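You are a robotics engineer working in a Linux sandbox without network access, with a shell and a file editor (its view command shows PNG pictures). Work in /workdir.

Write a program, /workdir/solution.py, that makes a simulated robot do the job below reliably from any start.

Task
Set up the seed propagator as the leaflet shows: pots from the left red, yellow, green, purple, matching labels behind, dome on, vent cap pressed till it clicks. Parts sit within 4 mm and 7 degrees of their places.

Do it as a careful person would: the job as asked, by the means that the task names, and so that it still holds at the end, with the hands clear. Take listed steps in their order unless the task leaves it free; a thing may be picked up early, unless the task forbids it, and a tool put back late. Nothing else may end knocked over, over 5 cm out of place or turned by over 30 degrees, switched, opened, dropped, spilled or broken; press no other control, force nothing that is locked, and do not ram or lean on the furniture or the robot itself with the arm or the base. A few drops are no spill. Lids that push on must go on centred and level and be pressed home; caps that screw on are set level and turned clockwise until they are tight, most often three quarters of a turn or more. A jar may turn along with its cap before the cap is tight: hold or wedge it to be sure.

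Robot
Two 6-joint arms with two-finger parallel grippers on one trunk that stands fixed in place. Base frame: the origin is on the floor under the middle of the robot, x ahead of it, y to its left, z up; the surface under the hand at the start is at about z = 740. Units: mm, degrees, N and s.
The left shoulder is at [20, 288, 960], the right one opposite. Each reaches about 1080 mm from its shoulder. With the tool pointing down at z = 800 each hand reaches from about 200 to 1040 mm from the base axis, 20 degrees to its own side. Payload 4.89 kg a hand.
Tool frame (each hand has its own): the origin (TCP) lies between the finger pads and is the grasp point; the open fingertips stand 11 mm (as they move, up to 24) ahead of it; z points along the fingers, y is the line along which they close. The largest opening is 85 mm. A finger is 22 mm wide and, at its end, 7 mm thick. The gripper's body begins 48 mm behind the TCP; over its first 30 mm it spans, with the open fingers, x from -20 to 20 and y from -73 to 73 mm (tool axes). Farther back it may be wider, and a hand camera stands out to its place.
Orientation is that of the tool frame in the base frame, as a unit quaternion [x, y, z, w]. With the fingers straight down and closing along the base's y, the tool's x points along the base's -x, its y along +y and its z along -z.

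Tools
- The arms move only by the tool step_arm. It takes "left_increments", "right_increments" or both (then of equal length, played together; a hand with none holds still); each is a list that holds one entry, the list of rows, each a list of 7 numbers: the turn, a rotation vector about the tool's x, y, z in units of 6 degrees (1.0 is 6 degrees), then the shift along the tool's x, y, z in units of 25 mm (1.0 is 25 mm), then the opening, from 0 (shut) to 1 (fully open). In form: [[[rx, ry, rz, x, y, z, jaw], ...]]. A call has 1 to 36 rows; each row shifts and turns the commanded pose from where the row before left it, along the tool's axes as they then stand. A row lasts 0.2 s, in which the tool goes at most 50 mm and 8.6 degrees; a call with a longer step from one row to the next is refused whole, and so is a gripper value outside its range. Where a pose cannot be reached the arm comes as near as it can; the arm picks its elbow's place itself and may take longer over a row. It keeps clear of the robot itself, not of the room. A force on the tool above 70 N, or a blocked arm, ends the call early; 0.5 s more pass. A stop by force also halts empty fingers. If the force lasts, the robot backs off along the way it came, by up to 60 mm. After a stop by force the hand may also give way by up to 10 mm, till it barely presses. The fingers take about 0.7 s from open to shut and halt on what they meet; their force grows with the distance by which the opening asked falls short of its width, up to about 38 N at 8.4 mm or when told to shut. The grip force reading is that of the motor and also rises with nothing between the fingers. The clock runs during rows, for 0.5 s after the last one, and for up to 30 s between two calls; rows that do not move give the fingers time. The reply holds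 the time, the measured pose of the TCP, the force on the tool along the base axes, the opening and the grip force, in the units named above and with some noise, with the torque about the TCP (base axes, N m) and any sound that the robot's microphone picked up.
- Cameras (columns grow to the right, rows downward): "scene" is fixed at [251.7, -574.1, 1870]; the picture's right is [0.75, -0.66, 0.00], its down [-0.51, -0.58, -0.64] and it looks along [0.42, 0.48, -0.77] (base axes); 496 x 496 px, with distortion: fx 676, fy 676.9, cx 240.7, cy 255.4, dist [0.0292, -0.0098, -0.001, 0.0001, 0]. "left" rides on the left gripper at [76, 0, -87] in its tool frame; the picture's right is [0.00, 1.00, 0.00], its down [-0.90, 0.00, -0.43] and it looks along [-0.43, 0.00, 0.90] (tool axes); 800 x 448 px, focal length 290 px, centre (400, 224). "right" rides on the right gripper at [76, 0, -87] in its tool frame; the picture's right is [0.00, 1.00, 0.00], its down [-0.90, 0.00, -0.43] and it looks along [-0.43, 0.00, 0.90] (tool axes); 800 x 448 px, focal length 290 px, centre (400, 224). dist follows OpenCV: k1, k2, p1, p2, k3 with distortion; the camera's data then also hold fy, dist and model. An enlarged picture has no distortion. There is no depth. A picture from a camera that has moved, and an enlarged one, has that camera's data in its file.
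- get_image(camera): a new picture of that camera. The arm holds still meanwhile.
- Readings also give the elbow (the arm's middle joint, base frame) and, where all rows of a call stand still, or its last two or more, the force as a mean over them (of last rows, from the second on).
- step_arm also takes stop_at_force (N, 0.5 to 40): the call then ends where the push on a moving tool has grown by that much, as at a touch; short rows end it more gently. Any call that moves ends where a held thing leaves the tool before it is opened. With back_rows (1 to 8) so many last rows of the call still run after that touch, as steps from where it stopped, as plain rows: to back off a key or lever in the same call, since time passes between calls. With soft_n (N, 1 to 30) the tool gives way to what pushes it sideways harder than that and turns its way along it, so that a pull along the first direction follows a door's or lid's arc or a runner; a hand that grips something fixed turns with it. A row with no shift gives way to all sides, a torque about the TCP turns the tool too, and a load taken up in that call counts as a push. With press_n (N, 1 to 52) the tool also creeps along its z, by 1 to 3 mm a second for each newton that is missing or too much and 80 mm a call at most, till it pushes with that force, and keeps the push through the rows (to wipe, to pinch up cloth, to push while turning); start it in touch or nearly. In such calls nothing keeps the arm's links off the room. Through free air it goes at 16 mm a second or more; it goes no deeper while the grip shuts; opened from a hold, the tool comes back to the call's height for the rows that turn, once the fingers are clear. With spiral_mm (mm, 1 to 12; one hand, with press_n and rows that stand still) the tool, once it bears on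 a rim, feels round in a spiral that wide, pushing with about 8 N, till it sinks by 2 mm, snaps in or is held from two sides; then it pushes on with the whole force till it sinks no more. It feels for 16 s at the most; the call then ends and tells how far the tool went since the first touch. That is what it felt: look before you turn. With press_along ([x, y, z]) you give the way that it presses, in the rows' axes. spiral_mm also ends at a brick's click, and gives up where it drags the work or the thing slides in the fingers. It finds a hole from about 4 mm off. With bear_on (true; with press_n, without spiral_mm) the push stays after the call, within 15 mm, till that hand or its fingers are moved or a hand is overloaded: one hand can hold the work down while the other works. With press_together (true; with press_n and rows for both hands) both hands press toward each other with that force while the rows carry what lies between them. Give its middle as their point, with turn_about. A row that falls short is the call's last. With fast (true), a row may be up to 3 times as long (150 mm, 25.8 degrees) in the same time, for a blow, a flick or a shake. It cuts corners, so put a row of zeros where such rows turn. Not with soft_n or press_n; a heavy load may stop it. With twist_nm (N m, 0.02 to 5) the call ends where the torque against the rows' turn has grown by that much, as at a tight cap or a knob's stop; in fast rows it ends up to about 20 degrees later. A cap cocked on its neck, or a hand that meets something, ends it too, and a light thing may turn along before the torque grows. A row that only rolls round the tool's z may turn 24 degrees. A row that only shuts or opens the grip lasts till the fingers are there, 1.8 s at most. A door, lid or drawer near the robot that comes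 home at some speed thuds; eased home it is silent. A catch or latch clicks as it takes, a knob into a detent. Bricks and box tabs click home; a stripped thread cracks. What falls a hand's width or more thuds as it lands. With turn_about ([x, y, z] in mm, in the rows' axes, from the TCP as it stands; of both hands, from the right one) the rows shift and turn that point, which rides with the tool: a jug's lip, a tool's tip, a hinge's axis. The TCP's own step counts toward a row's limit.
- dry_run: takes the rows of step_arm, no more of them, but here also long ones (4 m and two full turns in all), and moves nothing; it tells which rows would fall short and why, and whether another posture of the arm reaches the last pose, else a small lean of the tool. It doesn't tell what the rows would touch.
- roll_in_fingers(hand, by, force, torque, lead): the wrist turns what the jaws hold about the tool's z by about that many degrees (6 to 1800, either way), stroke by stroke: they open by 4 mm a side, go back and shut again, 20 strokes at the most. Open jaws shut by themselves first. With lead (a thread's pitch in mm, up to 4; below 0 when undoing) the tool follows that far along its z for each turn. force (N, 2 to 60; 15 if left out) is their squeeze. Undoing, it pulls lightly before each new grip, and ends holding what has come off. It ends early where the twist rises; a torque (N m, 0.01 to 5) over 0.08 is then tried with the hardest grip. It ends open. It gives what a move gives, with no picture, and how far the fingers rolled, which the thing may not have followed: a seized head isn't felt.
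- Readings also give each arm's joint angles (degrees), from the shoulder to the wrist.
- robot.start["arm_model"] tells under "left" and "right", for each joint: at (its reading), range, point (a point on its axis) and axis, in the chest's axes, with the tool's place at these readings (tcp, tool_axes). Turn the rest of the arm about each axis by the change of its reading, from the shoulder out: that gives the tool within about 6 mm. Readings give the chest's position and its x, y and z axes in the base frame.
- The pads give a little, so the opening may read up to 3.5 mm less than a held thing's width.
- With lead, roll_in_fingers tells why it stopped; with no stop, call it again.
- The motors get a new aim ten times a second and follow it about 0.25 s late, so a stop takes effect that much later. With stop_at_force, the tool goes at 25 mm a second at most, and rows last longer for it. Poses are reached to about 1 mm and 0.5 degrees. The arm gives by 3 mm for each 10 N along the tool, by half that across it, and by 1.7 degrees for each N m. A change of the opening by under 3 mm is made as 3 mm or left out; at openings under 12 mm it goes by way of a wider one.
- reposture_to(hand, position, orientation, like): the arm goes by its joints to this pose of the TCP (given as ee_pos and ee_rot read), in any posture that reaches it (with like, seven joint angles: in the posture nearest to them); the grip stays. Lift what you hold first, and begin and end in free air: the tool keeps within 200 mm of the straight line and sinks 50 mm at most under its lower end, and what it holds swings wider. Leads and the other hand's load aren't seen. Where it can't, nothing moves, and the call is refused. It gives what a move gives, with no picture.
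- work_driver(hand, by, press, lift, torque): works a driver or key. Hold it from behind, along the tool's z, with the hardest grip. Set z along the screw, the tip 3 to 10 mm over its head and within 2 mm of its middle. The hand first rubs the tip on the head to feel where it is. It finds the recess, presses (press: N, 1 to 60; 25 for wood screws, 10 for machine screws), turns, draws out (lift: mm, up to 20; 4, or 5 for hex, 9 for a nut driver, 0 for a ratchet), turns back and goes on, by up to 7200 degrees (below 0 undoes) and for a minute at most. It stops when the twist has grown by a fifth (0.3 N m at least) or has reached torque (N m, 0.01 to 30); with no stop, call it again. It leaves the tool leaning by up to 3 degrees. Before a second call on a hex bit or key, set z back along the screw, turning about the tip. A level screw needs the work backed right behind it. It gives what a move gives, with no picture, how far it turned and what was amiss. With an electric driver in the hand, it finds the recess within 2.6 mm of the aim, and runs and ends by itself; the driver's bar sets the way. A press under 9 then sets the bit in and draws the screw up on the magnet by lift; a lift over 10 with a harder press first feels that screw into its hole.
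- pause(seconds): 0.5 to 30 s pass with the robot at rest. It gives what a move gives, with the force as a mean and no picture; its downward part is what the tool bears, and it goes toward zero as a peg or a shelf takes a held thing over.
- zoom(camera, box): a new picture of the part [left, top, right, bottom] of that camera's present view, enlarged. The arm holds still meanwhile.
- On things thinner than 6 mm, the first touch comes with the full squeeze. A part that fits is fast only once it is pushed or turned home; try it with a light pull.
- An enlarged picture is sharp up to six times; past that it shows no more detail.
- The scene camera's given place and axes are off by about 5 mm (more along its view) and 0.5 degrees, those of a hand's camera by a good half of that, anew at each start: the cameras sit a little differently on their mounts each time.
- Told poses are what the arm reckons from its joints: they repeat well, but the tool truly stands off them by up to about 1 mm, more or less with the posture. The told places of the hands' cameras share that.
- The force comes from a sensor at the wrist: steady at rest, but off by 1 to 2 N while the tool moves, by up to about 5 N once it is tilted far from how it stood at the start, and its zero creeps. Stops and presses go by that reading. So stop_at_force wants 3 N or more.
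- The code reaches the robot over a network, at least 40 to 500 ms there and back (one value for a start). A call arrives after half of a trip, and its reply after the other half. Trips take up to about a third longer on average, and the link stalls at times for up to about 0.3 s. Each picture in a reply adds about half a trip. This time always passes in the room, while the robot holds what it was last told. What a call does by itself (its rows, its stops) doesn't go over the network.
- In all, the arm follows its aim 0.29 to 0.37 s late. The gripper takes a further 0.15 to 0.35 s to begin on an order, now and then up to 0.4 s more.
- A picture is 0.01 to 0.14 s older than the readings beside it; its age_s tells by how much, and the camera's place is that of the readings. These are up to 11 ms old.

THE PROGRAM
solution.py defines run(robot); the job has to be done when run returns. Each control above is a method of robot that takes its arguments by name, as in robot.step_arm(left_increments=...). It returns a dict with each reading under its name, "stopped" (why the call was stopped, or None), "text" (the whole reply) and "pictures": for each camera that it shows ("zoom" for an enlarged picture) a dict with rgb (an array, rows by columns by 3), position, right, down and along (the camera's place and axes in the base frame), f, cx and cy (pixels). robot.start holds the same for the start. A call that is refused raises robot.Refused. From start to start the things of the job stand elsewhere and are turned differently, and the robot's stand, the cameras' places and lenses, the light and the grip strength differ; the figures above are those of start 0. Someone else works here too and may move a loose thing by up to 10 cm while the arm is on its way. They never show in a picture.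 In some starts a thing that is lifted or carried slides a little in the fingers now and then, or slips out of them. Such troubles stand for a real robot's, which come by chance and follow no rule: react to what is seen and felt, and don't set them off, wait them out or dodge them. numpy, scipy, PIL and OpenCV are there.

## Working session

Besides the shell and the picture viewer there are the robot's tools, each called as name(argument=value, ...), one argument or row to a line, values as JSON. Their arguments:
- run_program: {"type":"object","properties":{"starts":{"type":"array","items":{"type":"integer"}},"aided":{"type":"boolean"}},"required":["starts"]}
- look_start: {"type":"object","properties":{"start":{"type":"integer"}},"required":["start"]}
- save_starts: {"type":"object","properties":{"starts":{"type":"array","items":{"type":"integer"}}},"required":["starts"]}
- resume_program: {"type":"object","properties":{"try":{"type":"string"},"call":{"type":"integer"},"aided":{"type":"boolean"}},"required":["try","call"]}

Start 0 reads:
clock: 0.0
left_ee_pos: [544.9, 131.6, 1095.1]
left_ee_rot: [0.0, 1.0, 0.0, 0.0]
left_wrist_force: [0.0, 0.0, 0.0]
left_ft_torque: [0.0, 0.0, 0.0]
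left_width: 85.1
left_gripper_force: 0.0
left_joint angles: [17.0, 7.9, 0.0, 88.6, 96.5, 90.0, 17.0]
left_elbow: [113.9, 396.1, 1381.0]
right_ee_pos: [499.3, -255.3, 1075.6]
right_ee_rot: [0.0, 1.0, 0.0, 0.0]
right_wrist_force: [0.0, 0.0, 0.0]
right_ft_torque: [0.0, 0.0, 0.0]
right_width: 85.1
right_gripper_force: 0.0
right_joint angles: [3.9, -5.0, 0.0, 104.6, 99.7, 90.0, 3.9]
right_elbow: [23.0, -415.8, 1382.8]
chest position: [-0.0, 0.0, 959.8]
chest axes: [[1.0, 0.0, 0.0], [0.0, 1.0, 0.0], [0.0, 0.0, 1.0]]
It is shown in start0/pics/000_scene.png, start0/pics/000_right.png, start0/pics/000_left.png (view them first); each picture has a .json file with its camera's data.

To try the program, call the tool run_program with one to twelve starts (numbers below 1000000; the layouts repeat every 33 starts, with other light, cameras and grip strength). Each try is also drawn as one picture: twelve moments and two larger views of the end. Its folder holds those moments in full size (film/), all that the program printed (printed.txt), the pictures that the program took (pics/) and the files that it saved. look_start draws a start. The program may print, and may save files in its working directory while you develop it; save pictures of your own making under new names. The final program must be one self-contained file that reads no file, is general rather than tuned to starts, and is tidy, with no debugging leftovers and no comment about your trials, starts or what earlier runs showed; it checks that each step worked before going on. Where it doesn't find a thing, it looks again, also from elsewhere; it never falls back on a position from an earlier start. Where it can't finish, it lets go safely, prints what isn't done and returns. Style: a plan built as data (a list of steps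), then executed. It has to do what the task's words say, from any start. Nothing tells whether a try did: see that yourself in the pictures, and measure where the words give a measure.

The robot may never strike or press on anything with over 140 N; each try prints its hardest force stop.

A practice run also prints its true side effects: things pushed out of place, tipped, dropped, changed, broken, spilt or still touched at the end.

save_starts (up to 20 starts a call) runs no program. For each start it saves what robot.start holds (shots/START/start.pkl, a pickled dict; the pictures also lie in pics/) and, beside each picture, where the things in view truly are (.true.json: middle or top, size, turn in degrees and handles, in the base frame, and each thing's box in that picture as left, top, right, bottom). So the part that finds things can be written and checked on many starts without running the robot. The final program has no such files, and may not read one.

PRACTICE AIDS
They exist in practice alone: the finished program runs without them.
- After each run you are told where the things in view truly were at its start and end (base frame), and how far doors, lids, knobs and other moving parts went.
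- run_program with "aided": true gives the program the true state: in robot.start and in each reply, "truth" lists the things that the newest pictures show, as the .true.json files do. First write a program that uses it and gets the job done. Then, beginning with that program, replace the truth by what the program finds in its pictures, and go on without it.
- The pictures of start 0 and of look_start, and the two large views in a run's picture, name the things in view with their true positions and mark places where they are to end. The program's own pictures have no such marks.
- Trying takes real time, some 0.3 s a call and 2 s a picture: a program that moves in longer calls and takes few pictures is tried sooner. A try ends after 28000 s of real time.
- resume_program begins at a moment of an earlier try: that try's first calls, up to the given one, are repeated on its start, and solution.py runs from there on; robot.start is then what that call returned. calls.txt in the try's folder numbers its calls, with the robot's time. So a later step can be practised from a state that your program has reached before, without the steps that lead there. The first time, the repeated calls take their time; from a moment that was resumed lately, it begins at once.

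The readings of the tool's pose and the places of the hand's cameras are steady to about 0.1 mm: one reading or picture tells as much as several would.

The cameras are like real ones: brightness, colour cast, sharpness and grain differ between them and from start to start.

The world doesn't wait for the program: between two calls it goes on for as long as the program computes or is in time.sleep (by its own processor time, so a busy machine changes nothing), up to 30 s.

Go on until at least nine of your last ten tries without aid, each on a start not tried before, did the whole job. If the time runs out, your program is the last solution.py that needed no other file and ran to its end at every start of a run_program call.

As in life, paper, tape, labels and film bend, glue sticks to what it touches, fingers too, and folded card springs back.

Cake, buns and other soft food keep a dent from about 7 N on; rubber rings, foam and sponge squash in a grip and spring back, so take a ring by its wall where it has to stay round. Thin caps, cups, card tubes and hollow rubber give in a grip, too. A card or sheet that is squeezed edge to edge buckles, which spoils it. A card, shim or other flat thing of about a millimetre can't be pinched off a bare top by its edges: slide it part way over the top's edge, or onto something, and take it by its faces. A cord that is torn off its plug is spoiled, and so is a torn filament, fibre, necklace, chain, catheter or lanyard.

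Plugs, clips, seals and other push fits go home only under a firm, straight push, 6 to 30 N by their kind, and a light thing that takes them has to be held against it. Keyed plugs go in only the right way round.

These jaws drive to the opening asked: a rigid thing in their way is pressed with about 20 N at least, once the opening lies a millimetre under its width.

```bash
cd /workdir; ls -laR . | head -50; cat start0/pics/*.json; nproc; free -g; python3 -c "import cv2, scipy, numpy, sys; print(cv2.__version__, scipy.__version__, numpy.__version__, sys.version)"
```

```text
.:
total 16
drwxr-xr-x  4 agent agent 4096 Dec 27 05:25 .
drwxr-xr-x 22 root  root  4096 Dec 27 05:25 ..
drwxr-xr-x  2 agent agent 4096 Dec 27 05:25 pics
drwxr-xr-x  3 agent agent 4096 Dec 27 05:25 start0

./pics:
total 8
drwxr-xr-x 2 agent agent 4096 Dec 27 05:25 .
drwxr-xr-x 4 agent agent 4096 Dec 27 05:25 ..

./start0:
total 12
drwxr-xr-x 3 agent agent 4096 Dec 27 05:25 .
drwxr-xr-x 4 agent agent 4096 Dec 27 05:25 ..
drwxr-xr-x 2 agent agent 4096 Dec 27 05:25 pics

./start0/pics:
total 1328
drwxr-xr-x 2 agent agent   4096 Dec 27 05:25 .
drwxr-xr-x 3 agent agent   4096 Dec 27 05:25 ..
-rw-r--r-- 1 agent agent    192 Jan  1  1970 000_left.json
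-rw-r--r-- 1 agent agent 486227 Jan  1  1970 000_left.png
-rw-r--r-- 1 agent agent    194 Jan  1  1970 000_right.json
-rw-r--r-- 1 agent agent 444776 Jan  1  1970 000_right.png
-rw-r--r-- 1 agent agent    273 Jan  1  1970 000_scene.json
-rw-r--r-- 1 agent agent 402015 Jan  1  1970 000_scene.png
{"position": [469.1, 131.5, 1181.7], "right": [0.0004, 1.0, 0.0006], "down": [0.903, -0.0005, 0.4295], "along": [0.4295, 0.0004, -0.9031], "f": 290.1, "cx": 400.0, "cy": 224.0, "age_s": 0.032}{"position": [422.5, -254.9, 1162.9], "right": [0.0003, 1.0, 0.0014], "down": [0.9031, -0.0008, 0.4294], "along": [0.4294, 0.0011, -0.9031], "f": 290.1, "cx": 400.0, "cy": 224.0, "age_s": 0.035}{"position": [251.7, -574.1, 1870.0], "right": [0.7513, -0.66, 0.0], "down": [-0.5072, -0.5773, -0.6399], "along": [0.4223, 0.4807, -0.7685], "f": 676.0, "cx": 240.7, "cy": 255.4, "fy": 676.9, "dist": [0.0292, -0.0098, -0.001, 0.0001, 0], "model": "radial", "age_s": 0.037}2
               total        used        free      shared  buff/cache   available
Mem:               3           0           3           0           0           3
Swap:              0           0           0
4.12.0 1.16.1 2.3.5 3.13.15 (main, Aug  5 2026, 12:25:43) [GCC 15.3.0]
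```

View /workdir/start0/pics/000_scene.png

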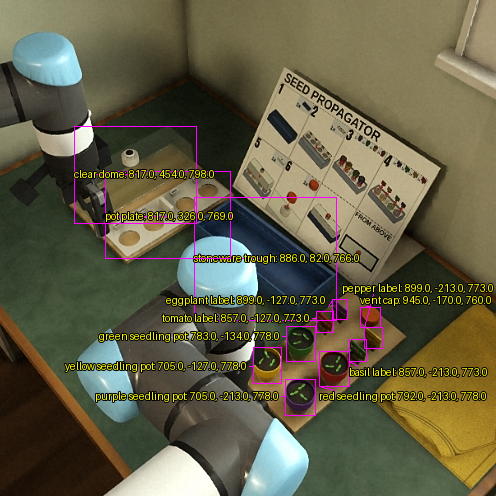

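View /workdir/start0/pics/000_right.png

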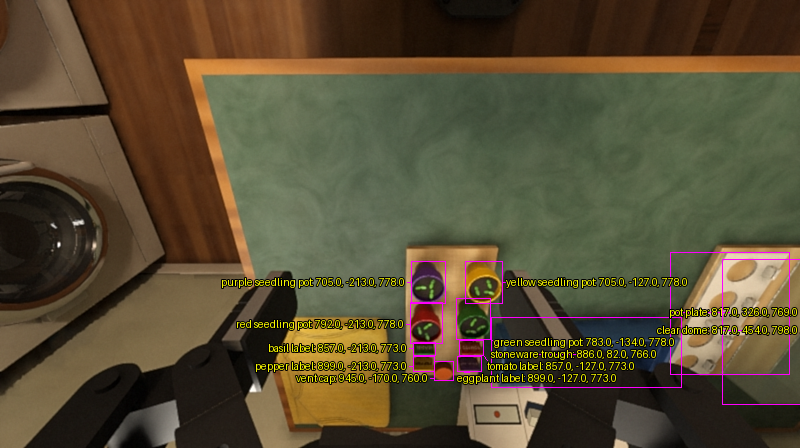

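View /workdir/start0/pics/000_left.png

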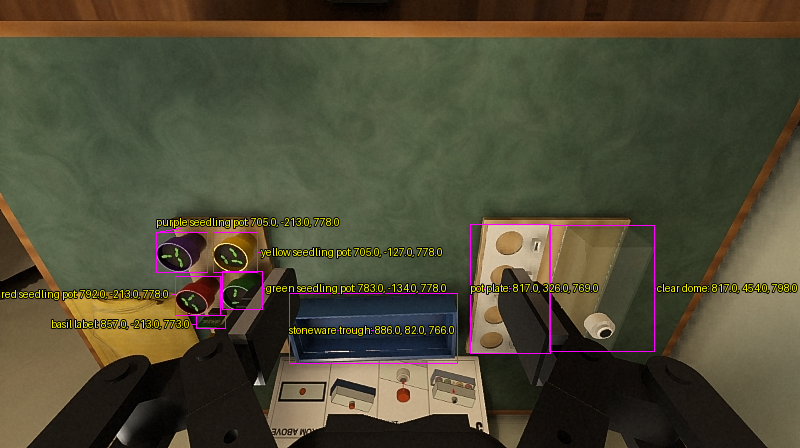

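save_starts(
  starts=[0,1,2,3,4,5,6,7,8,9,10,11,12,13,14,15,16,17,18,19],
)

```text
shots/0: start.pkl, pics/000_scene.true.json, pics/000_right.true.json, pics/000_left.true.json
shots/1: start.pkl, pics/000_scene.true.json, pics/000_right.true.json, pics/000_left.true.json
shots/2: start.pkl, pics/000_scene.true.json, pics/000_right.true.json, pics/000_left.true.json
shots/3: start.pkl, pics/000_scene.true.json, pics/000_right.true.json, pics/000_left.true.json
shots/4: start.pkl, pics/000_scene.true.json, pics/000_right.true.json, pics/000_left.true.json
shots/5: start.pkl, pics/000_scene.true.json, pics/000_right.true.json, pics/000_left.true.json
shots/6: start.pkl, pics/000_scene.true.json, pics/000_right.true.json, pics/000_left.true.json
shots/7: start.pkl, pics/000_scene.true.json, pics/000_right.true.json, pics/000_left.true.json
shots/8: start.pkl, pics/000_scene.true.json, pics/000_right.true.json, pics/000_left.true.json
shots/9: start.pkl, pics/000_scene.true.json, pics/000_right.true.json, pics/000_left.true.json
shots/10: start.pkl, pics/000_scene.true.json, pics/000_right.true.json, pics/000_left.true.json
shots/11: start.pkl, pics/000_scene.true.json, pics/000_right.true.json, pics/000_left.true.json
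shots/12: start.pkl, pics/000_scene.true.json, pics/000_right.true.json, pics/000_left.true.json
shots/13: start.pkl, pics/000_scene.true.json, pics/000_right.true.json, pics/000_left.true.json
shots/14: start.pkl, pics/000_scene.true.json, pics/000_right.true.json, pics/000_left.true.json
shots/15: start.pkl, pics/000_scene.true.json, pics/000_right.true.json, pics/000_left.true.json
shots/16: start.pkl, pics/000_scene.true.json, pics/000_right.true.json, pics/000_left.true.json
shots/17: start.pkl, pics/000_scene.true.json, pics/000_right.true.json, pics/000_left.true.json
shots/18: start.pkl, pics/000_scene.true.json, pics/000_right.true.json, pics/000_left.true.json
shots/19: start.pkl, pics/000_scene.true.json, pics/000_right.true.json, pics/000_left.true.json
```

```bash
cd /workdir; ls shots/0 shots/0/pics; cat shots/0/pics/000_scene.true.json; echo; python3 -c "
import pickle
s=pickle.load(open('shots/0/start.pkl','rb'))
for k,v in s.items():
    if k=='pictures':
        for c,p in v.items(): print(c,{a:(b if a!='rgb' else b.shape) for a,b in p.items()})
    else: print(k,v)
"
```

```text
shots/0:
pics
start.pkl

shots/0/pics:
000_left.json
000_left.png
000_left.true.json
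000_right.json
000_right.png
000_right.true.json
000_scene.json
000_scene.png
000_scene.true.json
{"time_s": 0.0, "things": [{"name": "stoneware trough", "centre": [886.0, 82.0, 766.0], "size": [304.0, 114.0, 52.0], "yaw": -87.0, "tilt": 0, "foot_top_z": [740.0, 792.0], "box": [194, 197, 336, 320]}, {"name": "pot plate", "centre": [817.0, 326.0, 769.0], "size": [290.0, 100.0, 34.0], "yaw": 0.0, "tilt": 0, "foot_top_z": [752.0, 786.0], "box": [105, 171, 230, 258]}, {"name": "clear dome", "centre": [817.0, 454.0, 798.0], "size": [289.0, 99.0, 93.0], "yaw": 0.0, "tilt": 0, "foot_top_z": [752.0, 845.0], "box": [74, 126, 196, 223]}, {"name": "red seedling pot", "centre": [792.0, -213.0, 778.0], "size": [52.0, 52.0, 53.0], "yaw": -90.0, "tilt": 0, "foot_top_z": [752.0, 805.0], "box": [319, 351, 349, 386]}, {"name": "tomato label", "centre": [857.0, -127.0, 773.0], "size": [38.0, 3.0, 43.0], "yaw": -90.0, "tilt": 0, "foot_top_z": [752.0, 795.0], "box": [316, 311, 333, 332]}, {"name": "yellow seedling pot", "centre": [705.0, -127.0, 778.0], "size": [52.0, 52.0, 53.0], "yaw": -90.0, "tilt": 0, "foot_top_z": [752.0, 805.0], "box": [253, 347, 281, 383]}, {"name": "pepper label", "centre": [899.0, -213.0, 773.0], "size": [38.0, 3.0, 43.0], "yaw": -90.0, "tilt": 0, "foot_top_z": [752.0, 795.0], "box": [364, 327, 382, 348]}, {"name": "green seedling pot", "centre": [783.0, -134.0, 778.0], "size": [52.0, 52.0, 53.0], "yaw": 88.0, "tilt": 0, "foot_top_z": [752.0, 805.0], "box": [286, 326, 315, 361]}, {"name": "basil label", "centre": [857.0, -213.0, 773.0], "size": [38.0, 3.0, 43.0], "yaw": -90.0, "tilt": 0, "foot_top_z": [752.0, 795.0], "box": [349, 339, 366, 361]}, {"name": "purple seedling pot", "centre": [705.0, -213.0, 778.0], "size": [52.0, 52.0, 53.0], "yaw": -90.0, "tilt": 0, "foot_top_z":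 [752.0, 805.0], "box": [285, 379, 315, 415]}, {"name": "eggplant label", "centre": [899.0, -127.0, 773.0], "size": [38.0, 3.0, 43.0], "yaw": -90.0, "tilt": 0, "foot_top_z": [752.0, 795.0], "box": [332, 299, 347, 319]}, {"name": "vent cap", "centre": [945.0, -170.0, 760.0], "size": [38.0, 38.0, 16.0], "yaw": -90.0, "tilt": 0, "foot_top_z": [752.0, 768.0], "box": [360, 307, 380, 327]}]}
stopped None
text clock: 0.0
left_ee_pos: [544.9, 131.6, 1095.1]
left_ee_rot: [0.0, 1.0, 0.0, 0.0]
left_wrist_force: [0.0, 0.0, 0.0]
left_ft_torque: [0.0, 0.0, 0.0]
left_width: 85.1
left_gripper_force: 0.0
left_joint angles: [17.0, 7.9, 0.0, 88.6, 96.5, 90.0, 17.0]
left_elbow: [113.9, 396.1, 1381.0]
right_ee_pos: [499.3, -255.3, 1075.6]
right_ee_rot: [0.0, 1.0, 0.0, 0.0]
right_wrist_force: [0.0, 0.0, 0.0]
right_ft_torque: [0.0, 0.0, 0.0]
right_width: 85.1
right_gripper_force: 0.0
right_joint angles: [3.9, -5.0, 0.0, 104.6, 99.7, 90.0, 3.9]
right_elbow: [23.0, -415.8, 1382.8]
chest position: [-0.0, 0.0, 959.8]
chest axes: [[1.0, 0.0, 0.0], [0.0, 1.0, 0.0], [0.0, 0.0, 1.0]]
clock 0.0
left_ee_pos [544.9, 131.6, 1095.1]
left_ee_rot [0.0, 1.0, 0.0, 0.0]
left_wrist_force [0.0, 0.0, 0.0]
left_ft_torque [0.0, 0.0, 0.0]
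left_width 85.1
left_gripper_force 0.0
left_joint angles [17.0, 7.9, 0.0, 88.6, 96.5, 90.0, 17.0]
left_elbow [113.9, 396.1, 1381.0]
right_ee_pos [499.3, -255.3, 1075.6]
right_ee_rot [0.0, 1.0, 0.0, 0.0]
right_wrist_force [0.0, 0.0, 0.0]
right_ft_torque [0.0, 0.0, 0.0]
right_width 85.1
right_gripper_force 0.0
right_joint angles [3.9, -5.0, 0.0, 104.6, 99.7, 90.0, 3.9]
right_elbow [23.0, -415.8, 1382.8]
chest position [-0.0, 0.0, 959.8]
chest axes [[1.0, 0.0, 0.0], [0.0, 1.0, 0.0], [0.0, 0.0, 1.0]]
scene {'position': array([ 251.7, -574.1, 1870. ]), 'right': array([ 0.7513, -0.66  ,  0.    ]), 'down': array([-0.5072, -0.5773, -0.6399]), 'along': array([ 0.4223,  0.4807, -0.7685]), 'f': 676.0, 'cx': 240.7, 'cy': 255.4, 'fy': 676.9, 'dist': array([ 0.0292, -0.0098, -0.001 ,  0.0001,  0.    ]), 'model': 'radial', 'age_s': 0.037, 'rgb': (496, 496, 3)}
right {'position': array([ 422.5, -254.9, 1162.9]), 'right': array([3.0e-04, 1.0e+00, 1.4e-03]), 'down': array([ 9.031e-01, -8.000e-04,  4.294e-01]), 'along': array([ 0.4294,  0.0011, -0.9031]), 'f': 290.1, 'cx': 400.0, 'cy': 224.0, 'age_s': 0.035, 'rgb': (448, 800, 3)}
left {'position': array([ 469.1,  131.5, 1181.7]), 'right': array([4.e-04, 1.e+00, 6.e-04]), 'down': array([ 9.030e-01, -5.000e-04,  4.295e-01]), 'along': array([ 4.295e-01,  4.000e-04, -9.031e-01]), 'f': 290.1, 'cx': 400.0, 'cy': 224.0, 'age_s': 0.032, 'rgb': (448, 800, 3)}
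arm_model {'left': {'at': [17.01, 7.87, 0.0, 88.56, 96.47, 89.99, 17.01], 'range': [[-170.0, 170.0], [-95.0, 112.0], [0.0, 0.0], [2.0, 164.0], [-66.0, 273.0], [-170.0, 170.0], [-175.0, 175.0]], 'point': [[60.0, 420.0, 0.0], [19.6, 288.0, 0.0], [19.6, 288.0, 0.0], [113.6, 396.3, 421.0], [486.1, 282.3, 377.1], [449.0, 160.9, 377.1], [544.6, 131.6, 277.1]], 'axis': [[0.0, 0.0, -1.0], [0.2926, 0.9562, 0.0], [0.0, 0.0, 0.0], [0.2926, 0.9562, 0.0], [-0.2926, -0.9562, 0.0], [0.9562, -0.2926, 0.0007], [-0.0006, 0.0003, 1.0]], 'slides': [False, False, False, False, False, False, False], 'tcp': [544.7, 131.5, 135.1], 'tool_axes': [[-1.0, 0.0, -0.0006], [0.0, 1.0, -0.0003], [0.0006, -0.0003, -1.0]]}, 'right': {'at': [3.94, -5.01, 0.0, 104.64, 99.67, 89.96, 3.94], 'range': [[-170.0, 170.0], [-95.0, 112.0], [0.0, 0.0], [2.0, 164.0], [-66.0, 273.0], [-170.0, 170.0], [-175.0, 175.0]], 'point': [[60.0, -420.0, 0.0], [50.5, -282.3, 0.0], [50.5, -282.3, 0.0], [22.5, -415.6, 423.4], [408.1, -389.0, 357.8], [399.3, -262.3, 357.8], [499.2, -255.4, 257.8]], 'axis': [[0.0, 0.0, 1.0], [-0.0687, 0.9976, 0.0], [0.0, 0.0, 0.0], [-0.0687, 0.9976, 0.0], [0.0687, -0.9976, 0.0], [-0.9976, -0.0687, -0.0006], [0.0006, 0.0007, -1.0]], 'slides': [False, False, False, False, False, False, False], 'tcp': [499.2, -255.3, 115.8], 'tool_axes': [[-1.0, 0.0, -0.0006], [0.0, 1.0, 0.0007], [0.0006, 0.0007, -1.0]]}}
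```

```bash
cd /workdir; mkdir -p tmp; python3 -c "
import cv2,numpy as np
for b in range(2):
    ims=[cv2.imread(f'shots/{i}/pics/000_scene.png') for i in range(b*10,b*10+10)]
    print([i.shape for i in ims])
    ims=[cv2.resize(i,(400,400)) for i in ims]
    cv2.imwrite(f'tmp/sc{b}.png',np.vstack([np.hstack(ims[:5]),np.hstack(ims[5:])]))
"
```

```text
[(496, 496, 3), (496, 496, 3), (496, 496, 3), (496, 496, 3), (496, 496, 3), (496, 496, 3), (496, 496, 3), (496, 496, 3), (496, 496, 3), (496, 496, 3)]
[(496, 496, 3), (496, 496, 3), (496, 496, 3), (496, 496, 3), (496, 496, 3), (496, 496, 3), (496, 496, 3), (496, 496, 3), (496, 496, 3), (496, 496, 3)]
```

View /workdir/tmp/sc0.png

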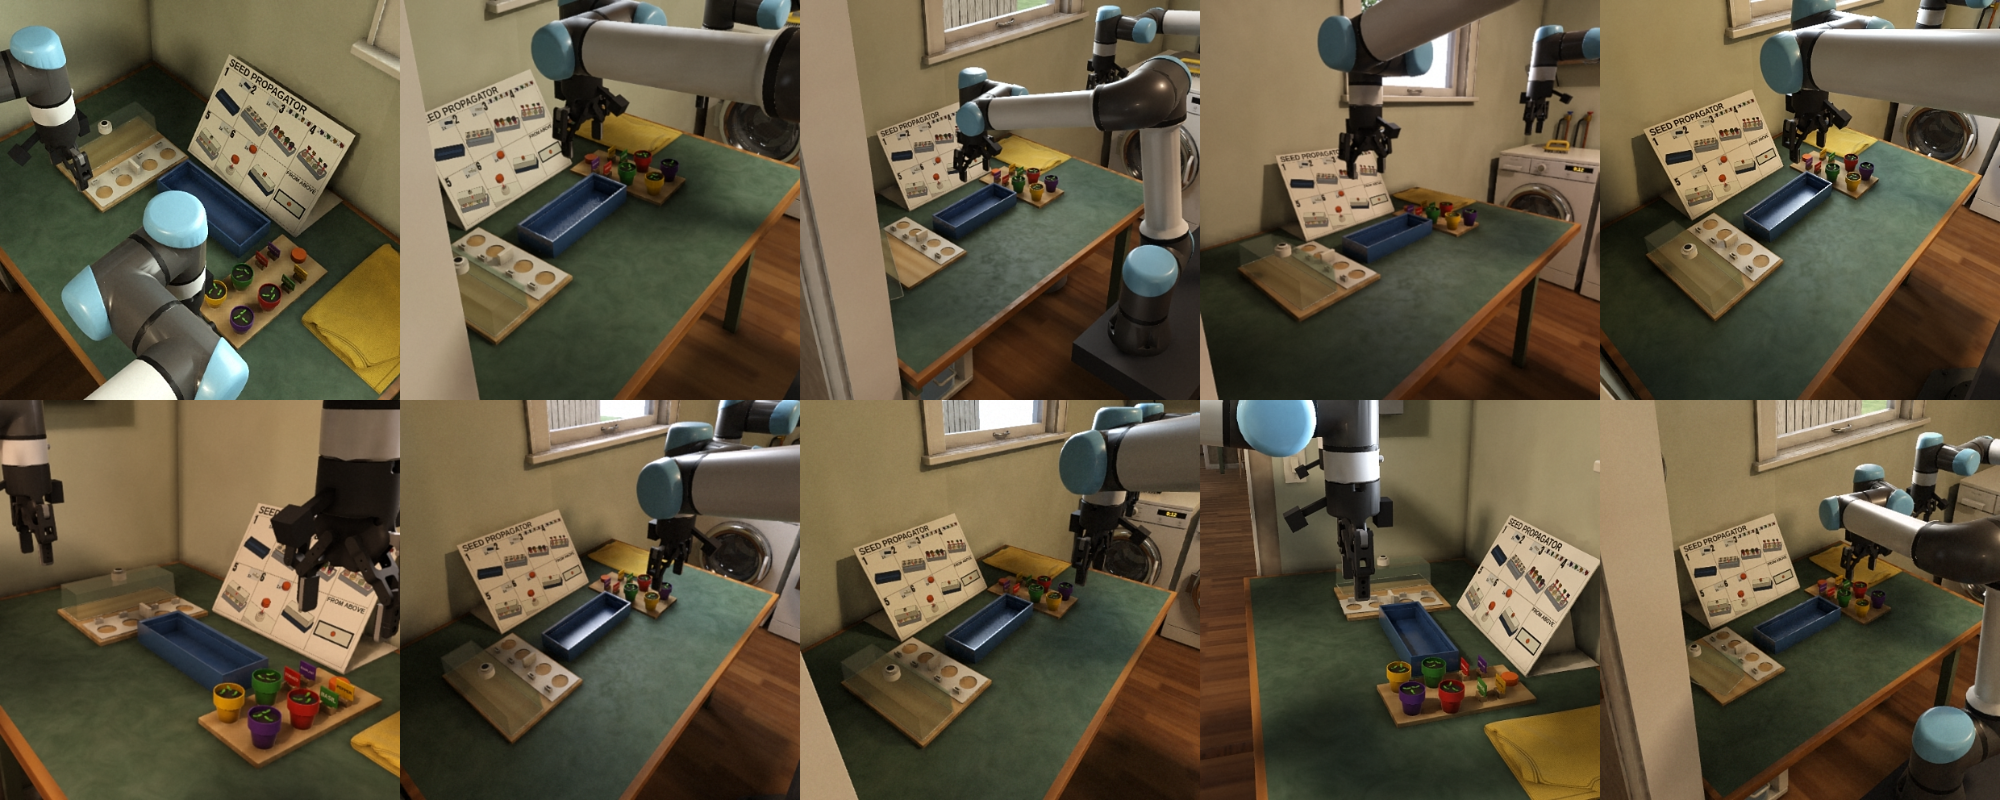

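View /workdir/tmp/sc1.png

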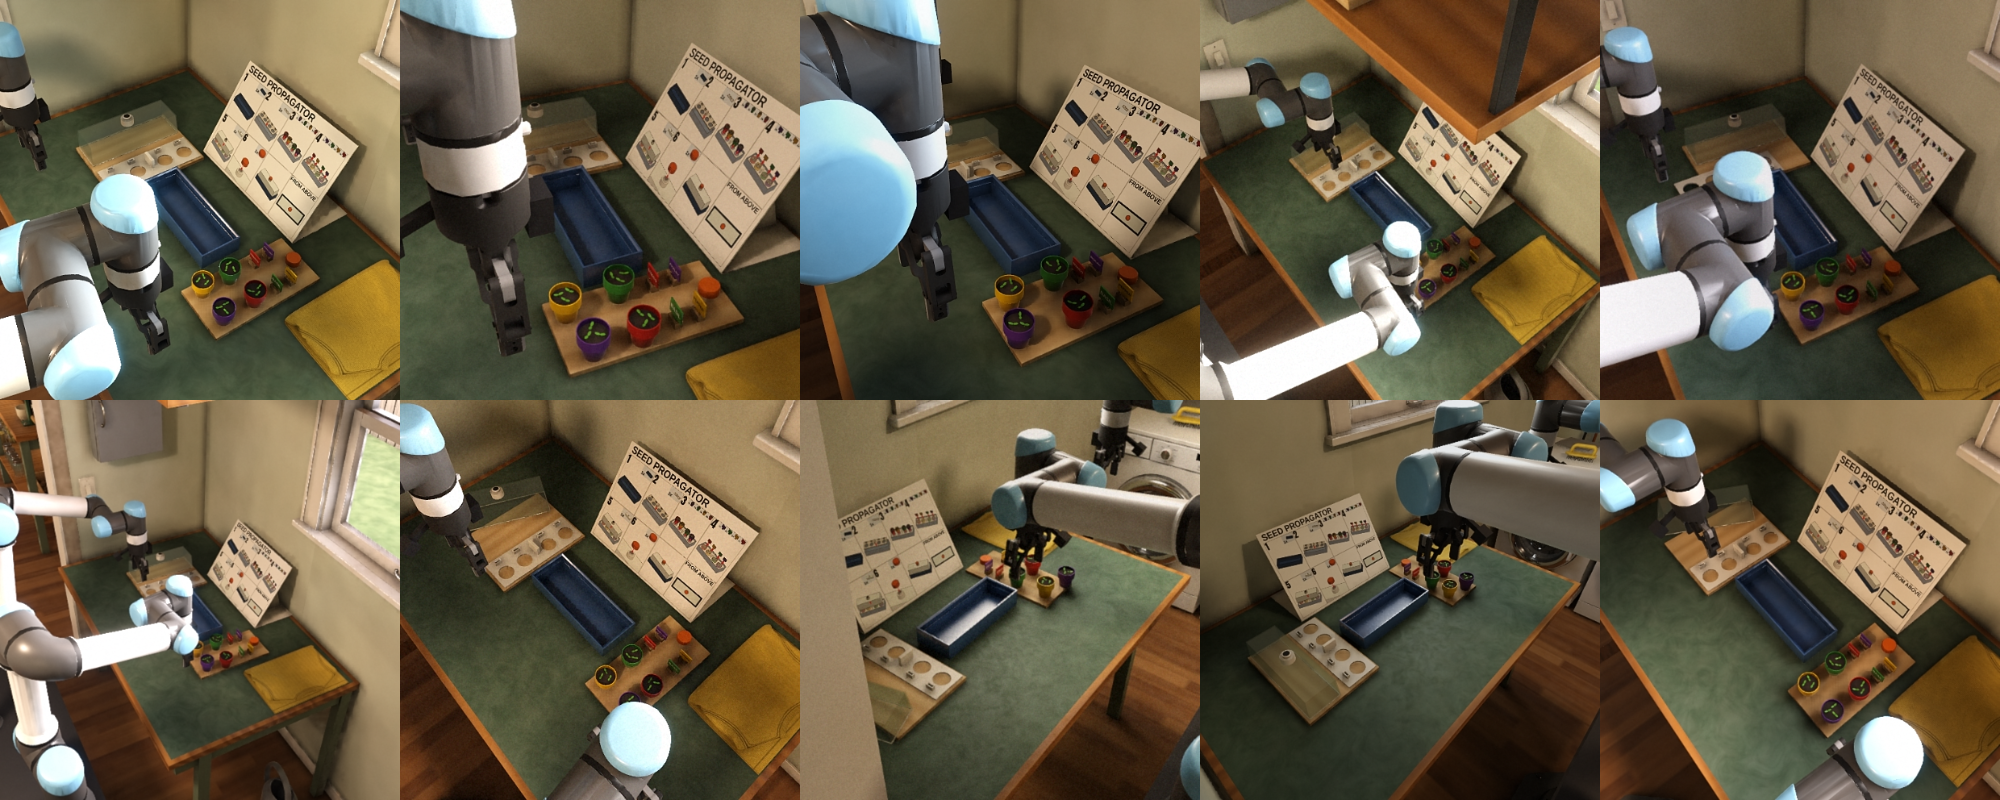

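save_starts(
  starts=[20,21,22,23,24,25,26,27,28,29,30,31,32],
)

```text
shots/20: start.pkl, pics/000_scene.true.json, pics/000_right.true.json, pics/000_left.true.json
shots/21: start.pkl, pics/000_scene.true.json, pics/000_right.true.json, pics/000_left.true.json
shots/22: start.pkl, pics/000_scene.true.json, pics/000_right.true.json, pics/000_left.true.json
shots/23: start.pkl, pics/000_scene.true.json, pics/000_right.true.json, pics/000_left.true.json
shots/24: start.pkl, pics/000_scene.true.json, pics/000_right.true.json, pics/000_left.true.json
shots/25: start.pkl, pics/000_scene.true.json, pics/000_right.true.json, pics/000_left.true.json
shots/26: start.pkl, pics/000_scene.true.json, pics/000_right.true.json, pics/000_left.true.json
shots/27: start.pkl, pics/000_scene.true.json, pics/000_right.true.json, pics/000_left.true.json
shots/28: start.pkl, pics/000_scene.true.json, pics/000_right.true.json, pics/000_left.true.json
shots/29: start.pkl, pics/000_scene.true.json, pics/000_right.true.json, pics/000_left.true.json
shots/30: start.pkl, pics/000_scene.true.json, pics/000_right.true.json, pics/000_left.true.json
shots/31: start.pkl, pics/000_scene.true.json, pics/000_right.true.json, pics/000_left.true.json
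shots/32: start.pkl, pics/000_scene.true.json, pics/000_right.true.json, pics/000_left.true.json
```

```bash
cd /workdir; cat > tmp/tab.py <<'E'
import json,pickle,glob
names=['stoneware trough','pot plate','clear dome','red seedling pot','yellow seedling pot','green seedling pot','purple seedling pot','tomato label','pepper label','basil label','eggplant label','vent cap']
alln=set()
for i in range(33):
    T={}
    for f in glob.glob(f'shots/{i}/pics/*.true.json'):
        for t in json.load(open(f))['things']: T[t['name']]=t; alln.add(t['name'])
    s=pickle.load(open(f'shots/{i}/start.pkl','rb'))
    o=f'{i:2d} '
    for n in names:
        t=T.get(n)
        o+= (f"{t['centre'][0]:.0f},{t['centre'][1]:.0f},{t['yaw']:.0f}|" if t else '-|')
    print(o, T['stoneware trough']['foot_top_z'],T['stoneware trough']['size'])
    if i<33: print('      ',s['left_ee_pos'],s['right_ee_pos'],s['left_ee_rot'],s['chest position'] if 'chest position' in s else None, s['pictures']['left']['f'], s['pictures']['right']['f'],s['pictures']['left']['rgb'].shape)
print(alln)
E
python3 tmp/tab.py
```

```text
 0 886,82,-87|817,326,0|817,454,0|792,-213,-90|705,-127,-90|783,-134,88|705,-213,-90|857,-127,-90|899,-213,-90|857,-213,-90|899,-127,-90|945,-170,-90| [740.0, 792.0] [304.0, 114.0, 52.0]
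       [544.9, 131.6, 1095.1] [499.3, -255.3, 1075.6] [0.0, 1.0, 0.0, 0.0] [-0.0, 0.0, 959.8] 290.1 290.1 (448, 800, 3)
 1 802,90,-90|817,326,0|817,454,0|791,-212,-88|700,-129,-88|787,-126,-88|704,-215,-88|852,-123,-88|898,-207,-88|856,-209,-88|894,-121,-88|942,-162,-88| [740.0, 792.0] [304.0, 114.0, 52.0]
       [654.2, 240.8, 1078.9] [643.4, -282.6, 990.9] [0.0, 1.0, 0.0, 0.0] [0.0, -0.0, 960.0] 290.1 290.1 (448, 800, 3)
 2 802,240,-90|817,476,0|797,669,-29|792,-63,-90|705,23,-90|792,23,-90|705,-63,-90|857,23,-90|899,-63,-90|857,-63,-90|899,23,-90|945,-20,-90| [740.0, 792.0] [304.0, 114.0, 52.0]
       [637.2, 402.7, 1038.2] [632.4, -224.8, 1096.9] [0.0, 1.0, 0.001, 0.0] [-0.3, 0.1, 960.1] 290.1 290.1 (448, 800, 3)
 3 802,140,-90|817,376,0|826,498,-178|792,-163,-90|705,-77,-90|792,-77,-90|681,-150,-99|857,-77,-90|899,-163,-90|857,-163,-90|899,-77,-90|945,-120,-90| [740.0, 792.0] [304.0, 114.0, 52.0]
       [695.7, 331.7, 1022.5] [539.0, -268.4, 1088.7] [0.0, 1.0, 0.0, 0.0] [0.0, 0.2, 960.0] 290.1 290.1 (448, 800, 3)
 4 802,140,-90|817,376,0|817,504,0|779,-175,-118|705,-77,-90|792,-77,-90|705,-163,-90|857,-77,-90|899,-163,-90|857,-163,-90|899,-77,-90|945,-120,-90| [740.0, 792.0] [304.0, 114.0, 52.0]
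       [654.1, 238.7, 1068.2] [688.9, -377.8, 1073.5] [0.0, 1.0, 0.0, 0.001] [-0.0, 0.1, 960.0] 290.1 290.1 (448, 800, 3)
 5 802,240,-90|817,476,0|817,604,0|792,-63,-90|705,23,-90|792,23,-90|705,-63,-90|857,23,-90|899,-63,-90|857,-63,-90|899,23,-90|934,-25,-91| [740.0, 792.0] [304.0, 114.0, 52.0]
       [510.9, 323.1, 1006.3] [610.7, -256.0, 1061.6] [0.0, 1.0, 0.0, 0.0] [-0.0, -0.0, 960.1] 290.1 290.1 (448, 800, 3)
 6 802,140,-90|817,376,0|817,504,0|792,-163,-90|705,-77,-90|792,-77,-90|705,-163,-90|857,-77,-90|899,-163,-90|857,-163,-90|899,-77,-90|945,-120,-90| [740.0, 792.0] [304.0, 114.0, 52.0]
       [532.7, 174.4, 1056.8] [631.6, -261.6, 1085.4] [0.0, 1.0, 0.0, 0.0] [0.1, 0.0, 960.1] 290.1 290.1 (448, 800, 3)
 7 852,40,-90|867,276,0|867,404,0|842,-263,-90|755,-177,-90|830,-186,162|755,-263,-90|907,-177,-90|949,-263,-90|907,-263,-90|949,-177,-90|995,-220,-90| [740.0, 792.0] [304.0, 114.0, 52.0]
       [553.9, 85.3, 1057.8] [632.2, -354.1, 1051.5] [0.0, 1.0, 0.0, 0.0] [0.1, 0.1, 959.9] 290.1 290.1 (448, 800, 3)
 8 802,140,-90|805,388,-1|822,544,3|780,-171,-171|700,-72,-88|777,-74,129|703,-158,-88|852,-67,-88|897,-152,-88|855,-153,-88|894,-66,-88|941,-107,-88| [740.0, 792.0] [304.0, 114.0, 52.0]
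       [642.0, 285.5, 1059.4] [569.1, -295.8, 1093.9] [0.0, 1.0, 0.0, 0.001] [-0.1, -0.0, 960.0] 290.1 290.1 (448, 800, 3)
 9 802,140,-90|817,376,0|836,531,-162|792,-163,-90|705,-77,-90|792,-77,-90|705,-163,-90|857,-77,-90|899,-163,-90|857,-163,-90|899,-77,-90|945,-120,-90| [740.0, 792.0] [304.0, 114.0, 52.0]
       [541.4, 142.6, 1079.9] [635.9, -246.9, 1070.1] [0.001, 1.0, -0.001, 0.001] [0.0, -0.1, 959.9] 290.1 290.1 (448, 800, 3)
10 852,40,-90|867,276,0|867,404,0|842,-263,-90|755,-177,-90|830,-180,-176|755,-263,-90|907,-177,-90|949,-263,-90|907,-263,-90|949,-177,-90|995,-220,-90| [740.0, 792.0] [304.0, 114.0, 52.0]
       [532.2, 176.8, 1031.9] [514.1, -360.1, 1090.6] [-0.001, 1.0, 0.0, 0.0] [0.0, 0.1, 960.1] 290.1 290.1 (448, 800, 3)
11 802,140,-90|817,376,0|817,504,0|789,-160,-4|693,-70,16|790,-62,-91|707,-156,-37|855,-63,-91|895,-150,-91|853,-149,-91|897,-64,-91|942,-108,-91| [740.0, 792.0] [304.0, 114.0, 52.0]
       [522.1, 204.3, 1007.4] [556.8, -304.9, 1074.3] [0.0, 1.0, 0.0, 0.0] [-0.0, -0.1, 960.0] 290.1 290.1 (448, 800, 3)
12 802,140,-90|817,376,0|817,504,0|792,-163,-90|705,-77,-90|805,-70,29|681,-154,60|857,-77,-90|899,-163,-90|857,-163,-90|899,-77,-90|945,-120,-90| [740.0, 792.0] [304.0, 114.0, 52.0]
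       [677.2, 222.5, 993.1] [513.1, -225.8, 1033.9] [0.0, 1.0, 0.0, 0.0] [-0.1, -0.0, 960.0] 290.1 290.1 (448, 800, 3)
13 802,40,-90|815,272,1|812,400,1|790,-269,-90|717,-182,3|811,-176,-2|703,-270,-90|854,-183,-90|897,-269,-90|855,-269,-90|896,-183,-90|943,-226,-90| [740.0, 792.0] [304.0, 114.0, 52.0]
       [666.7, 177.8, 1008.7] [535.2, -348.5, 1045.9] [0.0, 1.0, 0.0, 0.0] [0.0, -0.0, 960.0] 290.1 290.1 (448, 800, 3)
14 802,140,-90|736,362,-177|817,504,0|792,-163,-90|705,-77,-90|792,-77,-90|705,-163,-90|857,-77,-90|899,-163,-90|857,-163,-90|899,-77,-90|945,-120,-90| [740.0, 792.0] [304.0, 114.0, 52.0]
       [519.9, 209.1, 996.3] [554.1, -231.7, 1007.4] [0.0, 1.0, 0.0, 0.0] [-0.2, -0.1, 959.8] 290.1 290.1 (448, 800, 3)
15 802,240,-90|817,476,0|817,604,0|778,-79,-10|705,23,-90|792,23,-90|705,-63,-90|857,23,-90|899,-63,-90|857,-63,-90|899,23,-90|945,-20,-90| [740.0, 792.0] [304.0, 114.0, 52.0]
       [590.8, 294.1, 1013.3] [522.8, -202.8, 1030.9] [0.0, 1.0, -0.001, 0.001] [-0.0, 0.0, 959.8] 290.1 290.1 (448, 800, 3)
16 802,190,-90|817,426,0|835,621,-25|770,-110,86|701,-21,-91|788,-22,-91|699,-107,-91|853,-24,-91|893,-110,-91|851,-110,-91|895,-24,-91|940,-68,-91| [740.0, 792.0] [304.0, 114.0, 52.0]
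       [584.2, 267.6, 1096.2] [554.7, -211.5, 1005.4] [0.001, 1.0, 0.001, 0.0] [0.0, 0.4, 959.8] 290.1 290.1 (448, 800, 3)
17 802,140,-90|817,376,0|816,575,-165|792,-163,-90|696,-87,-179|792,-77,-90|676,-170,-144|857,-77,-90|899,-163,-90|857,-163,-90|899,-77,-90|945,-120,-90| [740.0, 792.0] [304.0, 114.0, 52.0]
       [586.0, 195.2, 1049.0] [648.4, -290.5, 1072.0] [0.0, 1.0, 0.0, 0.0] [-0.1, 0.1, 960.2] 290.1 290.1 (448, 800, 3)
18 802,140,-90|814,367,0|815,495,0|792,-163,-90|705,-77,-90|782,-78,-28|687,-153,-15|857,-77,-90|899,-163,-90|857,-163,-90|899,-77,-90|945,-120,-90| [740.0, 792.0] [304.0, 114.0, 52.0]
       [560.7, 203.7, 1096.2] [629.3, -346.5, 1055.9] [0.0, 1.0, 0.0, 0.001] [-0.0, 0.0, 960.0] 290.1 290.1 (448, 800, 3)
19 802,140,-90|817,376,0|827,565,-30|792,-163,-90|705,-77,-90|792,-77,-90|705,-163,-90|857,-77,-90|899,-163,-90|857,-163,-90|899,-77,-90|945,-120,-90| [740.0, 792.0] [304.0, 114.0, 52.0]
       [684.7, 295.7, 998.6] [603.4, -322.4, 995.8] [0.0, 1.0, 0.0, 0.0] [-0.0, 0.1, 959.9] 290.1 290.1 (448, 800, 3)
20 802,190,-90|817,426,0|810,584,172|789,-121,59|705,-27,-90|799,-16,0|680,-96,-98|857,-27,-90|899,-113,-90|857,-113,-90|899,-27,-90|945,-70,-90| [740.0, 792.0] [304.0, 114.0, 52.0]
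       [686.8, 381.4, 1076.7] [676.0, -201.8, 1011.7] [0.0, 1.0, 0.0, 0.0] [0.2, 0.1, 959.9] 290.1 290.1 (448, 800, 3)
21 802,190,-90|817,426,0|816,578,15|792,-113,-90|687,-7,150|792,-27,-90|705,-113,-90|857,-27,-90|899,-113,-90|857,-113,-90|899,-27,-90|945,-70,-90| [740.0, 792.0] [304.0, 114.0, 52.0]
       [527.0, 191.5, 1067.8] [533.9, -170.7, 1062.2] [0.0, 1.0, 0.0, 0.0] [0.1, -0.0, 960.0] 290.1 290.1 (448, 800, 3)
22 883,86,86|817,326,0|817,454,0|792,-213,-90|704,-112,99|792,-127,-90|705,-213,-90|857,-127,-90|899,-213,-90|857,-213,-90|899,-127,-90|945,-170,-90| [740.0, 792.0] [304.0, 114.0, 52.0]
       [595.3, 130.4, 1032.8] [504.7, -243.0, 1050.3] [0.0, 1.0, 0.0, 0.0] [0.1, 0.0, 960.0] 290.1 290.1 (448, 800, 3)
23 802,90,-90|759,316,-4|811,513,-16|790,-211,-89|684,-138,-96|789,-125,-89|703,-213,-89|854,-124,-89|897,-209,-89|855,-210,-89|896,-123,-89|942,-165,-89| [740.0, 792.0] [304.0, 114.0, 52.0]
       [597.3, 170.7, 1012.0] [573.2, -307.6, 1054.6] [0.0, 1.0, 0.0, 0.0] [0.1, 0.1, 960.0] 290.1 290.1 (448, 800, 3)
24 802,140,-90|816,372,1|830,497,-2|792,-163,-90|705,-77,-90|789,-94,-1|705,-163,-90|857,-77,-90|899,-163,-90|857,-163,-90|899,-77,-90|945,-120,-90| [740.0, 792.0] [304.0, 114.0, 52.0]
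       [531.9, 176.7, 1034.7] [653.7, -307.5, 1033.5] [0.0, 1.0, 0.0, 0.0] [-0.0, -0.0, 959.9] 290.1 290.1 (448, 800, 3)
25 852,90,-90|867,326,0|867,454,0|842,-213,-90|755,-127,-90|842,-127,-90|770,-228,-170|907,-127,-90|949,-213,-90|907,-213,-90|949,-127,-90|995,-170,-90| [740.0, 792.0] [304.0, 114.0, 52.0]
       [594.5, 187.7, 1031.7] [511.4, -229.2, 1081.4] [0.0, 1.0, 0.0, 0.0] [-0.2, -0.1, 959.9] 290.1 290.1 (448, 800, 3)
26 802,140,-90|817,376,0|831,568,8|801,-162,-6|705,-77,-90|792,-77,-90|679,-158,-30|857,-77,-90|899,-163,-90|857,-163,-90|899,-77,-90|945,-120,-90| [740.0, 792.0] [304.0, 114.0, 52.0]
       [527.6, 189.2, 1071.6] [670.9, -409.4, 1008.3] [0.0, 1.0, 0.0, 0.0] [0.1, 0.1, 959.9] 290.1 290.1 (448, 800, 3)
27 802,140,-90|803,378,3|822,567,-153|792,-163,-90|705,-77,-90|792,-77,-90|699,-181,-20|857,-77,-90|899,-163,-90|857,-163,-90|899,-77,-90|945,-120,-90| [740.0, 792.0] [304.0, 114.0, 52.0]
       [521.6, 204.7, 1044.3] [675.8, -402.0, 1050.0] [0.001, 1.0, 0.0, 0.0] [0.0, -0.0, 960.0] 290.1 290.1 (448, 800, 3)
28 802,190,-90|817,426,0|834,625,165|792,-113,-90|705,-27,-90|784,-15,167|705,-113,-90|857,-27,-90|899,-113,-90|857,-113,-90|899,-27,-90|945,-70,-90| [740.0, 792.0] [304.0, 114.0, 52.0]
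       [598.6, 325.6, 1031.5] [627.0, -248.2, 1019.4] [0.0, 1.0, 0.0, 0.0] [0.1, 0.1, 960.1] 290.1 290.1 (448, 800, 3)
29 802,140,-90|817,376,0|817,504,0|786,-152,112|688,-76,82|792,-77,-90|705,-163,-90|857,-77,-90|899,-163,-90|857,-163,-90|899,-77,-90|945,-120,-90| [740.0, 792.0] [304.0, 114.0, 52.0]
       [514.8, 220.9, 1087.7] [714.2, -369.8, 1023.1] [0.001, 1.0, 0.0, 0.001] [0.1, 0.0, 960.0] 290.1 290.1 (448, 800, 3)
30 852,90,-90|862,336,-1|864,464,-1|842,-213,-90|773,-108,-100|842,-127,-90|746,-213,107|907,-127,-90|949,-213,-90|907,-213,-90|949,-127,-90|995,-170,-90| [740.0, 792.0] [304.0, 114.0, 52.0]
       [574.7, 180.8, 1051.4] [624.0, -336.0, 1043.8] [0.0, 1.0, 0.0, 0.0] [-0.1, 0.1, 960.1] 290.1 290.1 (448, 800, 3)
31 802,140,-90|817,376,0|817,504,0|792,-163,-90|705,-77,-90|792,-77,-90|705,-163,-90|857,-77,-90|899,-163,-90|857,-163,-90|899,-77,-90|945,-120,-90| [740.0, 792.0] [304.0, 114.0, 52.0]
       [552.4, 227.9, 1058.6] [519.7, -210.9, 1048.1] [0.0, 1.0, 0.0, 0.0] [0.1, 0.0, 959.9] 290.1 290.1 (448, 800, 3)
32 802,140,-90|817,376,0|817,504,0|792,-163,-90|705,-77,-90|792,-77,-90|705,-163,-90|857,-77,-90|899,-163,-90|857,-163,-90|899,-77,-90|945,-120,-90| [740.0, 792.0] [304.0, 114.0, 52.0]
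       [589.7, 247.6, 1082.6] [646.5, -361.7, 1001.5] [0.0, 1.0, 0.0, 0.0] [0.0, -0.0, 960.0] 290.1 290.1 (448, 800, 3)
{'tomato label', 'purple seedling pot', 'clear dome', 'red seedling pot', 'dome board', 'pot plate', 'basil label', 'yellow seedling pot', 'green seedling pot', 'vent cap', 'propagator leaflet', 'yellow t-shirt', 'seedling board', 'stoneware trough', 'pepper label', 'eggplant label'}
```

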